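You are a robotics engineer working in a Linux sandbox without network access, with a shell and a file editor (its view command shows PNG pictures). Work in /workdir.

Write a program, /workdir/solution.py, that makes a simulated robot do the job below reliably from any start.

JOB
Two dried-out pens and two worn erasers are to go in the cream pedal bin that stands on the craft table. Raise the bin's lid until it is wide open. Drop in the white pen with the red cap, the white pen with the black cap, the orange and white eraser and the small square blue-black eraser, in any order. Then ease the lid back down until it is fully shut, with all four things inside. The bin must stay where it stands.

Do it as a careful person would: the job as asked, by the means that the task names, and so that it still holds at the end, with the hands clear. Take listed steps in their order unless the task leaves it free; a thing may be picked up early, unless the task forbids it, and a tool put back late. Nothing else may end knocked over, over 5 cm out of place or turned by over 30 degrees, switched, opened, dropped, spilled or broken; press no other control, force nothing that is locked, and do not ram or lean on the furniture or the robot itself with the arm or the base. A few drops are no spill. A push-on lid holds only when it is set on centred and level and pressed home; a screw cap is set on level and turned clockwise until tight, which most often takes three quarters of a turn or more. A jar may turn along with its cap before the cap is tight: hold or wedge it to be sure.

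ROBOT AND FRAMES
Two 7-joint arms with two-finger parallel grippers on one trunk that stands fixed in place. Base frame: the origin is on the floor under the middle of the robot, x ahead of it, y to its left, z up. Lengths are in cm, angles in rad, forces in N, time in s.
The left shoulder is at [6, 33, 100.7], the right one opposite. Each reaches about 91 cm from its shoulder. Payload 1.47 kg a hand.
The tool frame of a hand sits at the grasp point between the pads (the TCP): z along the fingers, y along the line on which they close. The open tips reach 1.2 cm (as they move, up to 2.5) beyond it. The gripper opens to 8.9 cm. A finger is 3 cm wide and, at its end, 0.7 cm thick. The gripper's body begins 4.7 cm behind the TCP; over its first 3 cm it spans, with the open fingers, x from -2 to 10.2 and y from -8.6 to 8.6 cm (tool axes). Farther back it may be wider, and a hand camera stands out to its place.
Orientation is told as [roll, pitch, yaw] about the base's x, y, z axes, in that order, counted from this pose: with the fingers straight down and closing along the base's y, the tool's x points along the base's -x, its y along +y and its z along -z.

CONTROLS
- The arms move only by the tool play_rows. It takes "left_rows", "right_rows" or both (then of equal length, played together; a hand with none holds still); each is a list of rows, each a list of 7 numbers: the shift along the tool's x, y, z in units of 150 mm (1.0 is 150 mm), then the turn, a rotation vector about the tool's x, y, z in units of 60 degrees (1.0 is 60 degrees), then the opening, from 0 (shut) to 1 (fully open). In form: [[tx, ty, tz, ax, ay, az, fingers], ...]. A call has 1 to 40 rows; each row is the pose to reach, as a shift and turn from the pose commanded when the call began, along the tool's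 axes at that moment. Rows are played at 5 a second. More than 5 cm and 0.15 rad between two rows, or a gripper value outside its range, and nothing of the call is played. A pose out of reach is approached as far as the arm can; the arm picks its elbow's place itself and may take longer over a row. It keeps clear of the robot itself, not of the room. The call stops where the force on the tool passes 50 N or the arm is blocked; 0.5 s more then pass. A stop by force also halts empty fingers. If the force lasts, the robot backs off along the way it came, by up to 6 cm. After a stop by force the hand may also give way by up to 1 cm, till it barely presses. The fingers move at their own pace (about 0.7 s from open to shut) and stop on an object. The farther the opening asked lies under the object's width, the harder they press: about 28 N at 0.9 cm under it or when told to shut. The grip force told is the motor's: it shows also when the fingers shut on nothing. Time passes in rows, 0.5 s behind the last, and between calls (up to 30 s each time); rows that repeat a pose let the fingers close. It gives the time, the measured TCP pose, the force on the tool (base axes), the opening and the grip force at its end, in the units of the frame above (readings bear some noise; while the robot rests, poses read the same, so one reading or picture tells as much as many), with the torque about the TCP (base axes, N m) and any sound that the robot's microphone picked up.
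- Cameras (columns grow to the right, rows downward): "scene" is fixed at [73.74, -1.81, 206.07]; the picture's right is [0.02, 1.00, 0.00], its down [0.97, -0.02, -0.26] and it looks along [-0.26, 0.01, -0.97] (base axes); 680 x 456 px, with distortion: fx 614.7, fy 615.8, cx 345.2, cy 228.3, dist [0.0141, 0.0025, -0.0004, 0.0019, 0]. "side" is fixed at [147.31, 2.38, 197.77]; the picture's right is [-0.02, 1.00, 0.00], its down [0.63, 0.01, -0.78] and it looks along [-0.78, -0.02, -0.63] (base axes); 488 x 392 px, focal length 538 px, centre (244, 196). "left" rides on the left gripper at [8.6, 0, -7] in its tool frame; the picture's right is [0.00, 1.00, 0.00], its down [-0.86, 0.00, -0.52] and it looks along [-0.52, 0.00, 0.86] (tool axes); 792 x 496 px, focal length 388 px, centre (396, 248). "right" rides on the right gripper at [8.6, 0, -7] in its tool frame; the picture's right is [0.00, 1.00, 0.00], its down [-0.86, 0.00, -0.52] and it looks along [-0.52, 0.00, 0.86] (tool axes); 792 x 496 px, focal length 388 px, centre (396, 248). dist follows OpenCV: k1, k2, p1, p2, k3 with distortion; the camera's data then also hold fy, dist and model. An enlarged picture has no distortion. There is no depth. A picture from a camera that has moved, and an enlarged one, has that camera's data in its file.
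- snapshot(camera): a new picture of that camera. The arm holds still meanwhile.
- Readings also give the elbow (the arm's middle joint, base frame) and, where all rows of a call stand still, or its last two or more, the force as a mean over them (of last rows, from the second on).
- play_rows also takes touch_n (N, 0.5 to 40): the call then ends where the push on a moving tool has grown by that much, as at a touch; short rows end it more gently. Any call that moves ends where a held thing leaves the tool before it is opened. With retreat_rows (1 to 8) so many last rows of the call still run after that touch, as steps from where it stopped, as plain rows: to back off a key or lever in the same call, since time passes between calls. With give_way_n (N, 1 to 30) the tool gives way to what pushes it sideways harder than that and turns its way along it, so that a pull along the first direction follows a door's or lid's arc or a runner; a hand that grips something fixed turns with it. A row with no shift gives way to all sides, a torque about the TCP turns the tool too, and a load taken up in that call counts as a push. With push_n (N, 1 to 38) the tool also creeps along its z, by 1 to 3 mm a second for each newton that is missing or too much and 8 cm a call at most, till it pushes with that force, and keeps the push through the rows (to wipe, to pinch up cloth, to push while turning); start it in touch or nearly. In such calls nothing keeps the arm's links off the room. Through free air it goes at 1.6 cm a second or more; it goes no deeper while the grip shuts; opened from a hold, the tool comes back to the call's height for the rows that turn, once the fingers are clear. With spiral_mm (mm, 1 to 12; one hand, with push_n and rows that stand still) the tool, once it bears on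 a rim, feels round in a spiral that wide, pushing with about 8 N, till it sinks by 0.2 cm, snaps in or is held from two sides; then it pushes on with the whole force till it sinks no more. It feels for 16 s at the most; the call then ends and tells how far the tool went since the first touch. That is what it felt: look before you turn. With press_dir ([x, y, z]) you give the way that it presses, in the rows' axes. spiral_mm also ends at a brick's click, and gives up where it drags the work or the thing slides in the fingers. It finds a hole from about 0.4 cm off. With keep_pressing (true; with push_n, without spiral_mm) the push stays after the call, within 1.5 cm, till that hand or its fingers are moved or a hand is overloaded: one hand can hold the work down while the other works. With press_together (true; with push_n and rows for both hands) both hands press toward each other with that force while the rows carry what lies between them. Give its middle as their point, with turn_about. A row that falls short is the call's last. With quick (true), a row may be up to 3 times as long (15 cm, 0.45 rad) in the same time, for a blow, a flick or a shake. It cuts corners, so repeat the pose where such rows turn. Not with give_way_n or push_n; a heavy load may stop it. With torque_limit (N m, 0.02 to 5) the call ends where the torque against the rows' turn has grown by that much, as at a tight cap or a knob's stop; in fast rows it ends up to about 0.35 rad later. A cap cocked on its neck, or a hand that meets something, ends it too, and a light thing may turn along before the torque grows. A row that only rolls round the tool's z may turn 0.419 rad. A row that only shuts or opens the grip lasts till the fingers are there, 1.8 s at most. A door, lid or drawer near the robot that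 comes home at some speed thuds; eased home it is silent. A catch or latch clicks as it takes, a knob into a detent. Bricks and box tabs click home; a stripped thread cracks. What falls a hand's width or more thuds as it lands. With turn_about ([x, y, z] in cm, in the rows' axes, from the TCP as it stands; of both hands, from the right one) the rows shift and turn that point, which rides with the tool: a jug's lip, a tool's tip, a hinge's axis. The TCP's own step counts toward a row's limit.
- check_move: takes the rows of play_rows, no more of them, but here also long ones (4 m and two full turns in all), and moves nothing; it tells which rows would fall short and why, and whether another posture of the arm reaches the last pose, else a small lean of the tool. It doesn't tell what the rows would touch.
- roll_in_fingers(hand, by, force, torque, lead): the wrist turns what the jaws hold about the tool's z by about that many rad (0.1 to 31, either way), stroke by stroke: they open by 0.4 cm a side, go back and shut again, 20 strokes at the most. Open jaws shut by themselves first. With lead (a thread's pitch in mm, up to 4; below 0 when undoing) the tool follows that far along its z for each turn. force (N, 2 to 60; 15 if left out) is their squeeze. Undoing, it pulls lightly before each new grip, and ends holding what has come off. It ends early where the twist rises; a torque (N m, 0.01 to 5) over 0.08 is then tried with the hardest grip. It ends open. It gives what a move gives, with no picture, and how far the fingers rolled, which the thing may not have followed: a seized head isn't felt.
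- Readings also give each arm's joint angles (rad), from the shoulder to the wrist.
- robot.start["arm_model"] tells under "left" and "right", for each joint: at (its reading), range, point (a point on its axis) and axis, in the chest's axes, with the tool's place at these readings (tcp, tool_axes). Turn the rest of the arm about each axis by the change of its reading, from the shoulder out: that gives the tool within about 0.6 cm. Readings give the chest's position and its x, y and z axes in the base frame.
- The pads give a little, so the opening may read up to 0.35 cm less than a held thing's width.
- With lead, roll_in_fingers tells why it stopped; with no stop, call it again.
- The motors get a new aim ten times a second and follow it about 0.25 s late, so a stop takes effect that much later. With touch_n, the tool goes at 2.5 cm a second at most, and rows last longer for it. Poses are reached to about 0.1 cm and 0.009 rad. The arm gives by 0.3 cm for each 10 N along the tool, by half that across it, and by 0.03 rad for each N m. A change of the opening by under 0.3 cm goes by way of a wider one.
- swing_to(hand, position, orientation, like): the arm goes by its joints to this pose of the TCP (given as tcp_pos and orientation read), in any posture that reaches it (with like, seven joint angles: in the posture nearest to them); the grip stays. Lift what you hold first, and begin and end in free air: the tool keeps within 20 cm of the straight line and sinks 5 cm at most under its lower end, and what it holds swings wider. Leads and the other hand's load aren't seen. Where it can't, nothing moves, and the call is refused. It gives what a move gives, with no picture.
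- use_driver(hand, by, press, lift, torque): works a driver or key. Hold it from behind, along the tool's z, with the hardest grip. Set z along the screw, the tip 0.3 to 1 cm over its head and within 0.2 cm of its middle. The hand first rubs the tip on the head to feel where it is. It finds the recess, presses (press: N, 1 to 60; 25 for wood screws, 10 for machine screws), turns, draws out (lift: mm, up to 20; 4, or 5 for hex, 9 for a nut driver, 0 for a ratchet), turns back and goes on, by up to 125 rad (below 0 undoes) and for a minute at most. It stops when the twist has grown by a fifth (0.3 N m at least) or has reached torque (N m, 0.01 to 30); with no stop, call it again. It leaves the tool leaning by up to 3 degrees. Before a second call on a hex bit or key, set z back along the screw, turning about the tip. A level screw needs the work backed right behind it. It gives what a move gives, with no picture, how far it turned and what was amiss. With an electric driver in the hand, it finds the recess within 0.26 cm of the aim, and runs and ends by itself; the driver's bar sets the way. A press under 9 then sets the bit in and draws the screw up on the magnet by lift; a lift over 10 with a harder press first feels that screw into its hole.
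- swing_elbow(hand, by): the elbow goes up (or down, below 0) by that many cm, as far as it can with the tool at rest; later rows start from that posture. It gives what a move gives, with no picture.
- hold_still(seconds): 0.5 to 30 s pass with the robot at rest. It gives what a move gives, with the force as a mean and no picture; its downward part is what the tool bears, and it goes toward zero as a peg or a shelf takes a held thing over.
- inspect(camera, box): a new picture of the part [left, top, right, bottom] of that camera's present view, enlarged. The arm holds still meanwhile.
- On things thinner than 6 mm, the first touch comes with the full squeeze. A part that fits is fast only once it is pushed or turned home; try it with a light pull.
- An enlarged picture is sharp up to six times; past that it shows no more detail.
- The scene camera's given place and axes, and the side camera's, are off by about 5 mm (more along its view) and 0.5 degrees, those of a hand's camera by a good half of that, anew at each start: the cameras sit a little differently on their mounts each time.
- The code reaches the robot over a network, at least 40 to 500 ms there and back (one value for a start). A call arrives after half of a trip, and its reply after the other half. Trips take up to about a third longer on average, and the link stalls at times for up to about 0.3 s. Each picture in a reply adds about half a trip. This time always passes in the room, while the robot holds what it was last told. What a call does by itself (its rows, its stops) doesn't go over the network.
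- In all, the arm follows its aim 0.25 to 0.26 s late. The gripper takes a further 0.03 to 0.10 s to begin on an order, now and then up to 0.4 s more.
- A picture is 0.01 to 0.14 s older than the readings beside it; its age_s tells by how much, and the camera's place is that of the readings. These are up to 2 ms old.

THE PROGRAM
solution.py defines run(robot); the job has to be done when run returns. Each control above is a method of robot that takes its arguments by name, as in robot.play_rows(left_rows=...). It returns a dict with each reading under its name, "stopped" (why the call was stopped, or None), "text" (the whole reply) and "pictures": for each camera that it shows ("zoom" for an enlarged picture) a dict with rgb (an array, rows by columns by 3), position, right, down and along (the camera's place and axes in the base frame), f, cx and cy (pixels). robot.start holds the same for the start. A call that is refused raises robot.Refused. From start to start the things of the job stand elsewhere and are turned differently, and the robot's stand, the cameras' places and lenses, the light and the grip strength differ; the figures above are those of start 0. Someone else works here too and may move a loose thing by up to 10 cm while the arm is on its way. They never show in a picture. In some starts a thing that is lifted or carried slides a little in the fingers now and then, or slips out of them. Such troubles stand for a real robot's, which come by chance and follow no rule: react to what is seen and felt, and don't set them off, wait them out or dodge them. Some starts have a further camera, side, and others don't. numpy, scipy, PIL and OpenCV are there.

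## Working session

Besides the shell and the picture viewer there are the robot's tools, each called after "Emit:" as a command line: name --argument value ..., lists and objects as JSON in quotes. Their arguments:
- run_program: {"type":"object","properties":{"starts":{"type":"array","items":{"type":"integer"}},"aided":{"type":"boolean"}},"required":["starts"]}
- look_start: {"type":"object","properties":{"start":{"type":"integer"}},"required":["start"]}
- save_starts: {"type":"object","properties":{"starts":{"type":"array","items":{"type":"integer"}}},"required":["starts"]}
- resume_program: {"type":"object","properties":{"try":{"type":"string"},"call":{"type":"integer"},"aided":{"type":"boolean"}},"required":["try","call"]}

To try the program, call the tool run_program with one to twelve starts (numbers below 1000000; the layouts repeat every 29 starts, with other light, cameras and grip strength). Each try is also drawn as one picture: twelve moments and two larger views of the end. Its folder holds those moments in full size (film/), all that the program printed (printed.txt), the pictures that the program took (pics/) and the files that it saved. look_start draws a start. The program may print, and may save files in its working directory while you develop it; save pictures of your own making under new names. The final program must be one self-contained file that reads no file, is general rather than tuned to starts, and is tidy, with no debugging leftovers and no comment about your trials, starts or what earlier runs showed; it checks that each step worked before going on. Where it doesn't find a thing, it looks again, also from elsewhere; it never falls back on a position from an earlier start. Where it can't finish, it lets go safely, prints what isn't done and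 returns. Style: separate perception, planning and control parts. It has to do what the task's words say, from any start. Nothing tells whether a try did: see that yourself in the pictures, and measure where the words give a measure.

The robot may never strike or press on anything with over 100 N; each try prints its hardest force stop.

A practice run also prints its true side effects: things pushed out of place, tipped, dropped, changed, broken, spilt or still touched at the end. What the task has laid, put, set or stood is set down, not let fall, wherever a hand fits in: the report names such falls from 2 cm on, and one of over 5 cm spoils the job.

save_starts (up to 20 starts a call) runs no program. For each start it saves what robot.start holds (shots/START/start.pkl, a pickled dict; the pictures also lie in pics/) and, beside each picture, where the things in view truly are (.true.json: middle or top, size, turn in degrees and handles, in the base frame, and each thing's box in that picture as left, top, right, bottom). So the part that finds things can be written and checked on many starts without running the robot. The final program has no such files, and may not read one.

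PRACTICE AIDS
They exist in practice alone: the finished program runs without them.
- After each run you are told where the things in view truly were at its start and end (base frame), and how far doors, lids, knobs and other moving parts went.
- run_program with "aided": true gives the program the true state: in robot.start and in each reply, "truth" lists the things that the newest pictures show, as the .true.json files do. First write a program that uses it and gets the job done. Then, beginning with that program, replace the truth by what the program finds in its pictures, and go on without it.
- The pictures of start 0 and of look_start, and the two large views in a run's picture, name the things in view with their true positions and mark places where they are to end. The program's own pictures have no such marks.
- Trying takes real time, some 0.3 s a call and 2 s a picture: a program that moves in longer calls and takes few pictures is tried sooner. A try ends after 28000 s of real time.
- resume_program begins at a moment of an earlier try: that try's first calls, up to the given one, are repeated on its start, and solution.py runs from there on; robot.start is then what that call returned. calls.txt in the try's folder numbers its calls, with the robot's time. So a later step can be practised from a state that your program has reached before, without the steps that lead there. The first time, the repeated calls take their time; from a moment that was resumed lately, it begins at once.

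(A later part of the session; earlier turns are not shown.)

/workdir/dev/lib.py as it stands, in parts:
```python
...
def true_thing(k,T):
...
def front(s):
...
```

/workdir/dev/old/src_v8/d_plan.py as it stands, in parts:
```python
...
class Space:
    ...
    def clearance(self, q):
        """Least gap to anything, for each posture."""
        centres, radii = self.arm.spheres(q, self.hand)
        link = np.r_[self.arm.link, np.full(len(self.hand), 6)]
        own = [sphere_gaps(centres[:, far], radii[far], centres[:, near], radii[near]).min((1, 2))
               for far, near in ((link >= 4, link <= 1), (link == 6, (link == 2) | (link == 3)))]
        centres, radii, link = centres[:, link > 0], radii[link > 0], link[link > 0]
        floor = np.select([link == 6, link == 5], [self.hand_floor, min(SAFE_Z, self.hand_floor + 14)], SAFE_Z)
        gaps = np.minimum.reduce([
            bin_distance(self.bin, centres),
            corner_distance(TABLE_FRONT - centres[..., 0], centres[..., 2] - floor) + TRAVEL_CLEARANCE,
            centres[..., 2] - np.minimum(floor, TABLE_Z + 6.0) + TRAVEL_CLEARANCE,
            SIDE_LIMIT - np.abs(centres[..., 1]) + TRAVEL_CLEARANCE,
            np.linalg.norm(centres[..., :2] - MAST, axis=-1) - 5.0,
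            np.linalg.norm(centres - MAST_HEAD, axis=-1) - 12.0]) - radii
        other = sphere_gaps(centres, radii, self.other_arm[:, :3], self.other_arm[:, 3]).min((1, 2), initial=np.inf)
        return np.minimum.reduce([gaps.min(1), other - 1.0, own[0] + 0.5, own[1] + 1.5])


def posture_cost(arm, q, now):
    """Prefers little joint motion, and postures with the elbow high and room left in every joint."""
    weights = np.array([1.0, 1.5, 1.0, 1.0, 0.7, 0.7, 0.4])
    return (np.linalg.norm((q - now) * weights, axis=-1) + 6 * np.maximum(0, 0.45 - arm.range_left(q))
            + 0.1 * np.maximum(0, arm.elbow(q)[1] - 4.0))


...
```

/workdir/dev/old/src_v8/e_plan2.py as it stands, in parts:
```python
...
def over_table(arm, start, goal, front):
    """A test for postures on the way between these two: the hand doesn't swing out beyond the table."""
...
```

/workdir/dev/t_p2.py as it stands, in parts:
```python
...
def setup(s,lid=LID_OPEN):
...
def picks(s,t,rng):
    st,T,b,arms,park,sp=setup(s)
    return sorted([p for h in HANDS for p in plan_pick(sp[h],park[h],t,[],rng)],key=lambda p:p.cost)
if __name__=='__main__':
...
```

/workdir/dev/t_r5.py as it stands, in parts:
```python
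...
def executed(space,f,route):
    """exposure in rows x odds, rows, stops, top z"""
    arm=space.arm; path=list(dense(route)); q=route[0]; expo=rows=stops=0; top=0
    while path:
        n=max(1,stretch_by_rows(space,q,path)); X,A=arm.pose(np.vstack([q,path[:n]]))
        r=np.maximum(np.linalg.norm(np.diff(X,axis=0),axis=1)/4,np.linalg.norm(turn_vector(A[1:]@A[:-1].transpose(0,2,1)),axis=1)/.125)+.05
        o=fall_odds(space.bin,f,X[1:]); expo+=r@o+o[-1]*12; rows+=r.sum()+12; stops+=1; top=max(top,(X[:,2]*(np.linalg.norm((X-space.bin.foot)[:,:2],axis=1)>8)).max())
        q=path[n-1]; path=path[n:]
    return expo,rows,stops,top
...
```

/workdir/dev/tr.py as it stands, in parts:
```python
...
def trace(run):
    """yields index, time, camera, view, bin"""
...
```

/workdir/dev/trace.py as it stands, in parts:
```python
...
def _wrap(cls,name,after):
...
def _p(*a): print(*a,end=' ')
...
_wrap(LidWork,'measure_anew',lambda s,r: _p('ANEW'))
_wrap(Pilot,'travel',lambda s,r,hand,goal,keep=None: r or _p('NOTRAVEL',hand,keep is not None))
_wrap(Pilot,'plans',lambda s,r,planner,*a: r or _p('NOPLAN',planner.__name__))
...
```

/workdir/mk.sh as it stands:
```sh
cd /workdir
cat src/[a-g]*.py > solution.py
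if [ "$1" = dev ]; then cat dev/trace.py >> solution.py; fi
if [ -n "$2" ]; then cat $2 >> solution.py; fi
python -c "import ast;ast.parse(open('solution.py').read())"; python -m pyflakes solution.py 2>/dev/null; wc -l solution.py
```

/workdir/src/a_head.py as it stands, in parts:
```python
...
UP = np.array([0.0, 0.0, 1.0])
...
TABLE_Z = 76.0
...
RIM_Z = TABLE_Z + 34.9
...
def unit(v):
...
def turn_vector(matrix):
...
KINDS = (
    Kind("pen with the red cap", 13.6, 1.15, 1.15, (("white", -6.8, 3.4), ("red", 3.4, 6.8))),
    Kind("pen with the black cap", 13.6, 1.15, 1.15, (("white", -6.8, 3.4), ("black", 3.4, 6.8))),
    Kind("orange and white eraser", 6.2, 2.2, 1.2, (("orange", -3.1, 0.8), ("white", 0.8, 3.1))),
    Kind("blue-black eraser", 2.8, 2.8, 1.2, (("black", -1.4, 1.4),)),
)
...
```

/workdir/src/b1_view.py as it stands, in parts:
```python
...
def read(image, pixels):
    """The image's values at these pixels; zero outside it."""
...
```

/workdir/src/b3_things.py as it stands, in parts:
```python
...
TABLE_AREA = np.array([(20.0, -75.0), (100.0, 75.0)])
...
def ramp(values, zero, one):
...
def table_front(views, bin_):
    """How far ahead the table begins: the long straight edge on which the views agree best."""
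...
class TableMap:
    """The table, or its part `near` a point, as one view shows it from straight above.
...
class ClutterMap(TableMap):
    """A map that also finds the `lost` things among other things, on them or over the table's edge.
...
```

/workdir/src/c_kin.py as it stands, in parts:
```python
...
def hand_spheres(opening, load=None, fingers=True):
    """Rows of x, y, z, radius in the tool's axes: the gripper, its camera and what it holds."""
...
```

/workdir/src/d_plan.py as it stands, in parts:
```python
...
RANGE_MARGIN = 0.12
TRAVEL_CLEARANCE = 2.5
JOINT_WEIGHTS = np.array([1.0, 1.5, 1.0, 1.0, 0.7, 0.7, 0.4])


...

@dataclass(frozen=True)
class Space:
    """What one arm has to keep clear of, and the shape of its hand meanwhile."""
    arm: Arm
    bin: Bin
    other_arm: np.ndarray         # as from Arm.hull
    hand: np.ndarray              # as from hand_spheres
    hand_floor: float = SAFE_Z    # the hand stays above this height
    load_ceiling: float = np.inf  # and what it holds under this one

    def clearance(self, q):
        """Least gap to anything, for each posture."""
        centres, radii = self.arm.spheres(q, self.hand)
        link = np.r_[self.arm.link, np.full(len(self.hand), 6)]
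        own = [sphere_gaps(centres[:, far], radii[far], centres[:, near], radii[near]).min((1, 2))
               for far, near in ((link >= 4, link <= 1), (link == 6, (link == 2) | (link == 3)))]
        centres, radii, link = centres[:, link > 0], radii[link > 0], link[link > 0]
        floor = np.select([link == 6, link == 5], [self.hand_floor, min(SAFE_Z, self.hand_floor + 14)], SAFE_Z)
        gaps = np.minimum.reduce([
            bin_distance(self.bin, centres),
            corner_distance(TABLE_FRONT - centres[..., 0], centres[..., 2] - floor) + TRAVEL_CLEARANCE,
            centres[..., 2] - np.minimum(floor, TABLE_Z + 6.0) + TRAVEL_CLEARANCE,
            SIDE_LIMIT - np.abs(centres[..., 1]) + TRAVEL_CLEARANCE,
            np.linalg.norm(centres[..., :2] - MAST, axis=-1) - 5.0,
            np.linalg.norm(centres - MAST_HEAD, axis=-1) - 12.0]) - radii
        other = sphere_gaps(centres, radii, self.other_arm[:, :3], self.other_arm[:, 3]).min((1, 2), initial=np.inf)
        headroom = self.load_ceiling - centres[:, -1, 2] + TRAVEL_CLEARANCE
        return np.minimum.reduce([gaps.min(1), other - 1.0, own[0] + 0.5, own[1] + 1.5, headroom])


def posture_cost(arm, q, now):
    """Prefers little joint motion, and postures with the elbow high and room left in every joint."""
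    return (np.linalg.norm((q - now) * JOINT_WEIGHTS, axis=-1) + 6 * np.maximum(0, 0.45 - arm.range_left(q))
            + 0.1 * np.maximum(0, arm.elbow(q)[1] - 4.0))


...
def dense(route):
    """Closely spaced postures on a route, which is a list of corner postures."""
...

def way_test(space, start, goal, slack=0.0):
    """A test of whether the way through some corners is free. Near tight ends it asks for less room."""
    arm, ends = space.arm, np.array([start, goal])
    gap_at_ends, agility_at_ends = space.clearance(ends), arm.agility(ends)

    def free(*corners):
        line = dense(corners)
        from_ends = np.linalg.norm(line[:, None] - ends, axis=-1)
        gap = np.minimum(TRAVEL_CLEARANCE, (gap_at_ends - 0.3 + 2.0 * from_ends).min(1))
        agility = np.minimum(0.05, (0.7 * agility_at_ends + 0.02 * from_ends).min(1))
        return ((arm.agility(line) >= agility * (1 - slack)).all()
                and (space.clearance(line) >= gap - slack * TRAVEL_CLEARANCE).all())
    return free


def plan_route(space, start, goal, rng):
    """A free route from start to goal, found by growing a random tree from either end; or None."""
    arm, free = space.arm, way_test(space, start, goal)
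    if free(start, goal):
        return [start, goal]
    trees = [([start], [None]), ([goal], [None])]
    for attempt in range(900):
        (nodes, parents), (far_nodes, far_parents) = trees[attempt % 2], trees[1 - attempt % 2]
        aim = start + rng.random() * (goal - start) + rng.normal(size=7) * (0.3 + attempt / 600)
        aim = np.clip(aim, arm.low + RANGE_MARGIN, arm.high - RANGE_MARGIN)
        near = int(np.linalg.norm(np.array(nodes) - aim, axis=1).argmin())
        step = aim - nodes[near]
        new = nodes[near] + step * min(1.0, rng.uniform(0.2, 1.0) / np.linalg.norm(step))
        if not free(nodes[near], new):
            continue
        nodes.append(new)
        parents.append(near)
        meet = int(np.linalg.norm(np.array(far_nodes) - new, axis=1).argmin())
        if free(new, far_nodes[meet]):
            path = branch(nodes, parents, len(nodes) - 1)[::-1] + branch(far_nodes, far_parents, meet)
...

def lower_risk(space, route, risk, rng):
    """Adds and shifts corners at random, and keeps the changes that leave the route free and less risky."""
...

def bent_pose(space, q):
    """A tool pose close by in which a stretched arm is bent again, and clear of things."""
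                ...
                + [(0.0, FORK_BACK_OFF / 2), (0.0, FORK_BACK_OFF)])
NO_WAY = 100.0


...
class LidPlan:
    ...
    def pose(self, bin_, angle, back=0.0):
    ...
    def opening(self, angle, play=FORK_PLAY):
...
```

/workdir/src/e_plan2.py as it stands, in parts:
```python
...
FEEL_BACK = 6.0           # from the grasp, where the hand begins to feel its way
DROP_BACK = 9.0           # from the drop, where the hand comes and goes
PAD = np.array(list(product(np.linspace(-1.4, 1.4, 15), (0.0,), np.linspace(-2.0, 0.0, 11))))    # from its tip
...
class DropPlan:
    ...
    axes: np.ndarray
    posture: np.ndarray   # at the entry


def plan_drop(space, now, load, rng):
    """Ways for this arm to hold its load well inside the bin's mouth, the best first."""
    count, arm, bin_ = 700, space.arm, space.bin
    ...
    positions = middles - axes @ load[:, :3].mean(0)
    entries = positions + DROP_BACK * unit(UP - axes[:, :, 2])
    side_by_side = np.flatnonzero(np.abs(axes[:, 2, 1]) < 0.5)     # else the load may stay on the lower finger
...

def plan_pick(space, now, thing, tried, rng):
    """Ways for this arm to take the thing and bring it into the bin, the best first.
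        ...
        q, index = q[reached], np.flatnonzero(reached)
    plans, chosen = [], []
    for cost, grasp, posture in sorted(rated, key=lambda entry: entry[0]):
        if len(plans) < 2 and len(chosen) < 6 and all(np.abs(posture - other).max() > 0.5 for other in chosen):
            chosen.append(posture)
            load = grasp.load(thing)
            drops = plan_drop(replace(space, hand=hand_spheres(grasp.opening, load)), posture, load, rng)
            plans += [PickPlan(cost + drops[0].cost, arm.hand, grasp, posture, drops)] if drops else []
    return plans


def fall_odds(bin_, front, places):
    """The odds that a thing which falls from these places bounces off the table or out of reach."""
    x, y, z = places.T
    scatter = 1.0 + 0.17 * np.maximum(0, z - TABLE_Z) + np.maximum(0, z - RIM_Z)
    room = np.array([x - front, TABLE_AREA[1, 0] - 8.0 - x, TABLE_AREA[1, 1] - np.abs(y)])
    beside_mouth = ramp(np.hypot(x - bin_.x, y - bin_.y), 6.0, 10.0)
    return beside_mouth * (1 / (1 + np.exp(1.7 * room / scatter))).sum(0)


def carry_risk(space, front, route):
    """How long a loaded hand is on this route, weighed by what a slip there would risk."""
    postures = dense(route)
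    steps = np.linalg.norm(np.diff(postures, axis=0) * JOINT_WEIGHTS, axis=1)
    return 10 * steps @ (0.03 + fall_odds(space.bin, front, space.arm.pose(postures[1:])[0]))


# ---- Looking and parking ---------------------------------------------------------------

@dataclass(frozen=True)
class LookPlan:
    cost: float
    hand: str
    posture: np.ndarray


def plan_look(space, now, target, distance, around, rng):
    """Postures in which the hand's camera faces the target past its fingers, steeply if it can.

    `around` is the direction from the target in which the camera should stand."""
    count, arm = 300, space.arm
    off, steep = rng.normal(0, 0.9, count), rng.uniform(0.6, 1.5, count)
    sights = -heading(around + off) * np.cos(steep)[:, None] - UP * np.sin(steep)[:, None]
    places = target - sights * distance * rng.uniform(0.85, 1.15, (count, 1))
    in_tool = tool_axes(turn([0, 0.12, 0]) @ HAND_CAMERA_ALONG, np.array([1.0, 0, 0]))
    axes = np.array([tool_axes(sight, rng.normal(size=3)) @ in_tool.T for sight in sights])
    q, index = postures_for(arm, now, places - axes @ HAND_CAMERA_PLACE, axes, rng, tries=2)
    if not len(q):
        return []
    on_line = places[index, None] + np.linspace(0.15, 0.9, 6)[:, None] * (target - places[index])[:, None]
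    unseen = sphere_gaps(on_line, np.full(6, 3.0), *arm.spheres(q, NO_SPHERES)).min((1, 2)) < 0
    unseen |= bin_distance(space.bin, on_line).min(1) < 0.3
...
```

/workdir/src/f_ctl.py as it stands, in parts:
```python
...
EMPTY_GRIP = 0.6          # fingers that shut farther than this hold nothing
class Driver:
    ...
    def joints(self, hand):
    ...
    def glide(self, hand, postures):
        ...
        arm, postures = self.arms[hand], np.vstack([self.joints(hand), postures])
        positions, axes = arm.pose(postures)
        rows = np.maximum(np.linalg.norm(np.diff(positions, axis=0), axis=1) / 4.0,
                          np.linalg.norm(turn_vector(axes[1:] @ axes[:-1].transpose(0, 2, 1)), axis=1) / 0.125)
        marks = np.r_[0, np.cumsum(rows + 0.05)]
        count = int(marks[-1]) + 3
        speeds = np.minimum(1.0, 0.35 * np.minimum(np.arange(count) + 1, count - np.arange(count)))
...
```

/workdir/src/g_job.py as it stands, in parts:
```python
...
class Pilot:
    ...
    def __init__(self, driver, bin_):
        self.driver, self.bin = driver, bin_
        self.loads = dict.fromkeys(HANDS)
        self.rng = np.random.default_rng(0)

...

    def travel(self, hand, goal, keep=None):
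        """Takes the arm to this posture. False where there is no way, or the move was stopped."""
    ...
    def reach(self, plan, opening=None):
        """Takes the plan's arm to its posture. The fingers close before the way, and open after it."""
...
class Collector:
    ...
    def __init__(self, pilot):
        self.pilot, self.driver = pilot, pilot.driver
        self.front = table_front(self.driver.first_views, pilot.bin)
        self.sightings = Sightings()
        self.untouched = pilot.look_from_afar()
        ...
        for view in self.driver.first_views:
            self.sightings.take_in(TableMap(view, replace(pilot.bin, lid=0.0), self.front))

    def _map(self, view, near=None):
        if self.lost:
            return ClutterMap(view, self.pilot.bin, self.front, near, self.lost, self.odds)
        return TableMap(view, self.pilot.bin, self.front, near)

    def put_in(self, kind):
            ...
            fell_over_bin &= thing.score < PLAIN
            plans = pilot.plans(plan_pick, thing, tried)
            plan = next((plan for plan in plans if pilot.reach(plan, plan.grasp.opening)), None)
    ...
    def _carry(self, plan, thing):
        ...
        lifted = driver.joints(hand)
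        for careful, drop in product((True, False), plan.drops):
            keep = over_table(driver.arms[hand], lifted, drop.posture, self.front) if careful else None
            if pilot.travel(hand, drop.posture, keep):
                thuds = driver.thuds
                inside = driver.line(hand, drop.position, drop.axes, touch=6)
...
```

```bash
cd /workdir; python - <<'E'
def rep(f,a,b):
    s=open('src/'+f).read(); assert s.count(a)==1,(f,a); open('src/'+f,'w').write(s.replace(a,b))
def between(f,a,z,b):
    s=open('src/'+f).read(); i=s.index(a); j=s.index(z,i); open('src/'+f,'w').write(s[:i]+b+s[j:])
# ---- d_plan
rep('d_plan.py','JOINT_WEIGHTS = np.array([1.0, 1.5, 1.0, 1.0, 0.7, 0.7, 0.4])\n','LOW_RISK = 1.0            # of a route with a load: no better one is sought\n')
rep('d_plan.py','''    return (np.linalg.norm((q - now) * JOINT_WEIGHTS, axis=-1)''','''    weights = np.array([1.0, 1.5, 1.0, 1.0, 0.7, 0.7, 0.4])
    return (np.linalg.norm((q - now) * weights, axis=-1)''')
rep('d_plan.py','    load_ceiling: float = np.inf  # and what it holds under this one\n','')
rep('d_plan.py','''        headroom = self.load_ceiling - centres[:, -1, 2] + TRAVEL_CLEARANCE
''','')
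rep('d_plan.py',', own[1] + 1.5, headroom])',', own[1] + 1.5])')
between('d_plan.py','def way_test(','    if free(start, goal):','''def rows_between(positions, axes):
    """How many rows the tool takes from each of these closely spaced poses to the next."""
    turns = turn_vector(axes[1:] @ axes[:-1].transpose(0, 2, 1))
    return 0.05 + np.maximum(np.linalg.norm(np.diff(positions, axis=0), axis=1) / 4.0,
                             np.linalg.norm(turns, axis=1) / 0.125)


def way_test(space, start, goal, ceiling=np.inf, slack=0.0):
    """A test of whether the way through some corners is free. Near tight ends it asks for less room."""
    arm, ends = space.arm, np.array([start, goal])
    gap_at_ends, agility_at_ends = space.clearance(ends), arm.agility(ends)

    def free(*corners):
        line = dense(corners)
        from_ends = np.linalg.norm(line[:, None] - ends, axis=-1)
        gap = np.minimum(TRAVEL_CLEARANCE, (gap_at_ends - 0.3 + 2.0 * from_ends).min(1)) - slack * TRAVEL_CLEARANCE
        agility = np.minimum(0.05, (0.7 * agility_at_ends + 0.02 * from_ends).min(1)) * (1 - slack)
        return (arm.pose(line)[0][:, 2].max() < ceiling and (arm.agility(line) >= agility).all()
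                and (space.clearance(line) >= gap).all())
    return free


def plan_route(space, start, goal, rng, ceiling=np.inf):
    """A free route from start to goal, found by growing a random tree from either end; or None."""
    arm, free = space.arm, way_test(space, start, goal, ceiling)
''')
between('d_plan.py','def lower_risk(','def bent_pose(','''def fall_odds(bin_, front, places):
    """The odds that a thing which falls from these places bounces off the table or out of reach."""
    x, y, z = places.T
    scatter = 1.0 + 0.17 * np.maximum(0, z - TABLE_Z) + np.maximum(0, z - RIM_Z)
    room = np.array([x - front, TABLE_AREA[1, 0] - 8.0 - x, TABLE_AREA[1, 1] - np.abs(y)])
    beside_mouth = ramp(np.hypot(x - bin_.x, y - bin_.y), 6.0, 10.0)
    return beside_mouth * (1 - np.tanh(0.85 * room / scatter)).sum(0) / 2


def carry_risk(space, front, route):
    """How long a loaded hand is on this route, weighted by what a slip there would risk."""
    positions, axes = space.arm.pose(np.vstack([route[0], dense(route)]))
    return rows_between(positions, axes) @ (0.02 + fall_odds(space.bin, front, positions[1:]))


def lower_risk(space, front, route, rng):
    """Adds and shifts corners at random, and keeps the changes that leave the route free and less risky."""
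    arm, free, least = space.arm, way_test(space, route[0], route[-1]), carry_risk(space, front, route)
    for _ in range(300):
        i = rng.integers(1, len(route))
        shifts = i < len(route) - 1 and (len(route) > 4 or rng.random() < 0.8)
        corner = route[i] if shifts else (route[i - 1] + route[i]) / 2
        corner = corner + rng.uniform(0.02, 0.3) * rng.normal(size=7) * (rng.random(7) < 0.6)
        changed = [*route[:i], np.clip(corner, arm.low + RANGE_MARGIN, arm.high - RANGE_MARGIN), *route[i + shifts:]]
        risk = carry_risk(space, front, changed)
        if risk < least - (0.0 if shifts else 0.01) and free(*changed[i - 1:i + 2]):
            route, least = changed, risk
    return route, least


def plan_loaded_route(space, front, start, goal, rng):
    """A free route that keeps a load low and over the table where it can, or None; and its risk."""
    best = (None, np.inf)
    for ceiling in (space.arm.pose([start, goal])[0][:, 2].max(initial=RIM_Z + 6.0) + 4.0, np.inf):
        route = best[1] > LOW_RISK and plan_route(space, start, goal, rng, ceiling)
        if route:
            best = min(best, lower_risk(space, front, route, rng), key=lambda rated: rated[1])
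    return best


''')
# ---- e_plan2
between('e_plan2.py','def fall_odds(','# ---- Looking and parking','')
rep('e_plan2.py','DROP_BACK = 9.0           # from the drop, where the hand comes and goes','DROP_BACK = 9.0           # at the most from the drop, where the hand comes and goes')
rep('e_plan2.py','''    posture: np.ndarray   # at the entry


def plan_drop''','''    posture: np.ndarray   # at the entry
    route: list = None    # from over the thing to the entry


def plan_drop''')
rep('e_plan2.py','positions + DROP_BACK * unit(UP - axes[:, :, 2])','positions + np.clip(5.0 - height[:, None], 3.0, DROP_BACK) * unit(UP - axes[:, :, 2])')
rep('e_plan2.py','''@dataclass(frozen=True)
class PickPlan:''','''def plan_carry(space, front, posture, grasp, thing, rng):
    """Drops for the thing as this grasp holds it, each with its route from the posture; the best first."""
    load, plans = grasp.load(thing), []
    holding, open_ = (replace(space, hand=hand_spheres(opening, load)) for opening in (grasp.thinnest, grasp.opening))
    for drop in plan_drop(open_, posture, load, rng):
        if len(plans) < 2 or drop.cost + LOW_RISK < min(plan.cost for plan in plans):
            route, risk = plan_loaded_route(holding, front, posture, drop.posture, rng)
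            plans += [replace(drop, cost=drop.cost + risk, route=route)] if route else []
    return sorted(plans, key=lambda plan: plan.cost)


@dataclass(frozen=True)
class PickPlan:''')
rep('e_plan2.py','def plan_pick(space, now, thing, tried, rng):','def plan_pick(space, now, thing, tried, front, rng):')
between('e_plan2.py','    plans, chosen = [], []','# ---- Looking and parking','''    plans, chosen = [], []
    for cost, grasp, posture in sorted(rated, key=lambda entry: entry[0]):
        wanted = len(plans) < 2 or (len(plans) < 4 and cost + 4.0 < min(plan.cost for plan in plans))
        if wanted and len(chosen) < 6 and all(np.abs(posture - other).max() > 0.5 for other in chosen):
            chosen.append(posture)
            drops = plan_carry(space, front, posture, grasp, thing, rng)
            plans += [PickPlan(cost + drops[0].cost, arm.hand, grasp, posture, drops)] if drops else []
    return sorted(plans, key=lambda plan: plan.cost)


''')
# ---- f_ctl
between('f_ctl.py','        positions, axes = arm.pose(postures)\n','        count = int(marks[-1]) + 3','''        marks = np.r_[0, np.cumsum(rows_between(*arm.pose(postures)))]
''')
# ---- g_job
rep('g_job.py','''        self.driver, self.bin = driver, bin_
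''','''        self.driver, self.bin = driver, bin_
        self.front = table_front(driver.first_views, bin_)
''')
between('g_job.py','    def travel(','            while path:','''    def _route(self, hand, goal, planned):
        """The planned route where the arm can join it, else a new one; or None."""
        space, start = self.space(hand), self.driver.joints(hand)
        for corners in (planned[1:], planned) if planned else ():
            if way_test(space, start, goal, slack=0.2)(start, *corners):
                return [start, *corners]
        if self.loads[hand] is None:
            return plan_route(space, start, goal, self.rng)
        return plan_loaded_route(space, self.front, start, goal, self.rng)[0]

    def travel(self, hand, goal, planned=None):
        """Takes the arm to this posture. False where there is no way, or the move was stopped."""
        driver = self.driver
        for attempt in range(4):
            space = self.space(hand)
            if space.arm.agility(driver.joints(hand))[0] < 0.03:
                driver.line(hand, *bent_pose(space, driver.joints(hand)), touch=6)
            route = self._route(hand, goal, None if attempt else planned)
            if route is None:
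                return False
            path = list(dense(route))
''')
rep('g_job.py','''        self.front = table_front(self.driver.first_views, pilot.bin)
        self.sightings''','''        self.sightings''')
rep('g_job.py','replace(pilot.bin, lid=0.0), self.front))','replace(pilot.bin, lid=0.0), pilot.front))')
rep('g_job.py','ClutterMap(view, self.pilot.bin, self.front,','ClutterMap(view, self.pilot.bin, self.pilot.front,')
rep('g_job.py','TableMap(view, self.pilot.bin, self.front,','TableMap(view, self.pilot.bin, self.pilot.front,')
rep('g_job.py','pilot.plans(plan_pick, thing, tried)','pilot.plans(plan_pick, thing, tried, pilot.front)')
rep('g_job.py','''        for careful, drop in product((True, False), plan.drops):
            keep = over_table(driver.arms[hand], lifted, drop.posture, self.front) if careful else None
            if pilot.travel(hand, drop.posture, keep):
''','''        for drop in plan.drops * 2:
            if pilot.travel(hand, drop.posture, drop.route):
''')
s=open('dev/trace.py').read()
s=s.replace("lambda s,r,hand,goal,keep=None: r or _p('NOTRAVEL',hand,keep is not None))","""lambda s,r,hand,goal,planned=None: r or _p('NOTRAVEL',hand))
def _rt(s,r,hand,goal,planned):
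    if s.loads[hand] is not None and r:
        sp=s.space(hand); _p('R%.1f^%.0f%s'%(carry_risk(sp,s.front,r),sp.arm.pose(dense(r))[0][:,2].max(),'' if planned and r[-2] is planned[-2] or planned and len(planned)==2 else ' REPLAN'))
_wrap(Pilot,'_route',_rt)
_wrap(Driver,'glide',lambda s,r,hand,postures: s.asked_opening[hand]==0 and s.opening(hand)>EMPTY_GRIP and _p('g'))""")
open('dev/trace.py','w').write(s)
s=open('dev/t_p2.py').read().replace("park[h],t,[],rng)","park[h],t,[],front(s),rng)"); open('dev/t_p2.py','w').write(s)
E
awk '{ if (length($0) > 120) print FILENAME": "FNR": "length($0) }' src/*; grep -n "self.front" src/g_job.py
cat > dev/t_r6.py <<'E'
from t_r5 import *
part=int(sys.argv[1]); out=[]
for s in range(part,29,2):
    st,T,b,arms,park,sp=setup(s); rng=np.random.default_rng(s); f=front(s)
    for k in KINDS:
        t=true_thing(k,T); t0=time.time(); P=picks(s,t,rng); dt=time.time()-t0; p=P[0]
        space=replace(sp[p.hand],hand=hand_spheres(p.grasp.thinnest,p.grasp.load(t))); r=p.drops[0].route
        out.append((*executed(space,f,r),p.cost-p.drops[0].cost,p.drops[0].cost-carry_risk(space,f,r),dt,len(r),p.drops[0].position[2],s,KINDS.index(k)))
pickle.dump(out,open('/tmp/r6_%d.pkl'%part,'wb'))
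E
cat > dev/t_r6s.py <<'E'
import pickle,numpy as np
a=np.array(sum((pickle.load(open('/tmp/r6_%d.pkl'%p,'rb')) for p in (0,1)),[]))
for i,n in enumerate('expo rows stops top pick drop cpu corners dropz'.split()): print('%-8s %.2f'%(n,a[:,i].mean()),np.percentile(a[:,i],[50,75,90,97,100]).round(1))
print([(int(r[-2]),int(r[-1]),round(r[0],1),round(r[3])) for r in a[np.argsort(-a[:,0])[:12]].tolist()])
E
cd dev; export OMP_NUM_THREADS=1; time (timeout 1500 python t_r6.py 0 & timeout 1500 python t_r6.py 1; wait); python t_r6s.py
```

```text
12:        self.front = table_front(driver.first_views, bin_)
41:        return plan_loaded_route(space, self.front, start, goal, self.rng)[0]
Still running in the background as job /tmp/bash_jobs.1000/21d9abb54fec (pid 11049).
```

```bash
J=/tmp/bash_jobs.1000/21d9abb54fec; cat $J/rc 2>/dev/null; cat $J/stdout $J/stderr; pgrep -af t_r6 | head
```

```text
0
12:        self.front = table_front(driver.first_views, bin_)
41:        return plan_loaded_route(space, self.front, start, goal, self.rng)[0]
expo     1.24 [0.5 1.3 3.8 6.5 7.8]
rows     32.26 [28.9 36.3 43.9 53.8 79. ]
stops    1.24 [1.  1.  2.  2.5 5. ]
top      119.69 [118.4 119.6 120.6 140.8 144.7]
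pick     1.12 [0.8 1.1 1.6 2.7 7.4]
drop     1.77 [1.6 2.4 2.9 3.9 5.1]
cpu      17.91 [17.7 26.8 31.3 35.7 47.3]
corners  4.92 [5.  5.  6.  6.5 7. ]
dropz    109.29 [109.  111.5 112.5 113.7 114.7]
[(24, 1, 7.8, 120), (18, 2, 7.8, 118), (19, 1, 7.6, 145), (25, 0, 6.6, 139), (19, 3, 6.3, 142), (25, 2, 5.3, 122), (23, 2, 4.8, 120), (22, 1, 4.7, 144), (6, 0, 4.7, 120), (11, 0, 4.5, 121), (22, 3, 4.2, 143), (18, 0, 3.9, 122)]

real	19m9.589s
user	34m27.643s
sys	0m10.965s
```

```bash
cd /workdir; python - <<'E'
def rep(f,a,b):
    s=open('src/'+f).read(); assert s.count(a)==1,(f,a); open('src/'+f,'w').write(s.replace(a,b))
rep('d_plan.py','NO_WAY = 100.0\n','')
rep('d_plan.py','LOW_RISK = 1.0            # of a route with a load: no better one is sought\n','LOW_RISK = 1.0            # of a route with a load: no better one is sought\nNO_WAY = 100.0            # the cost of what can\'t be done\n')
rep('d_plan.py','best = (None, np.inf)','best = (None, NO_WAY)')
rep('e_plan2.py','''        if len(plans) < 2 or drop.cost + LOW_RISK < min(plan.cost for plan in plans):
            route, risk = plan_loaded_route(holding, front, posture, drop.posture, rng)
            plans += [replace(drop, cost=drop.cost + risk, route=route)] if route else []
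''','''        may_win = all(drop.cost + LOW_RISK < plan.cost for plan in plans)
        route, risk = plan_loaded_route(holding, front, posture, drop.posture, rng) if may_win else (None, NO_WAY)
        plans.append(replace(drop, cost=drop.cost + risk, route=route))
''')
rep('e_plan2.py','"""Drops for the thing as this grasp holds it, each with its route from the posture; the best first."""','"""Drops for the thing as this grasp holds it, the best first; the promising ones with their routes."""')
rep('e_plan2.py','cost + 4.0 < min(plan.cost for plan in plans))','all(cost + 4.0 < plan.cost for plan in plans))')
E
awk '{ if (length($0) > 120) print FILENAME": "FNR": "length($0) }' src/*; sh mk.sh dev; python -c "print([290+l for l in (19,25,24,18,22,23,6,11)])"
```

```text
2075 solution.py
[309, 315, 314, 308, 312, 313, 296, 301]
```

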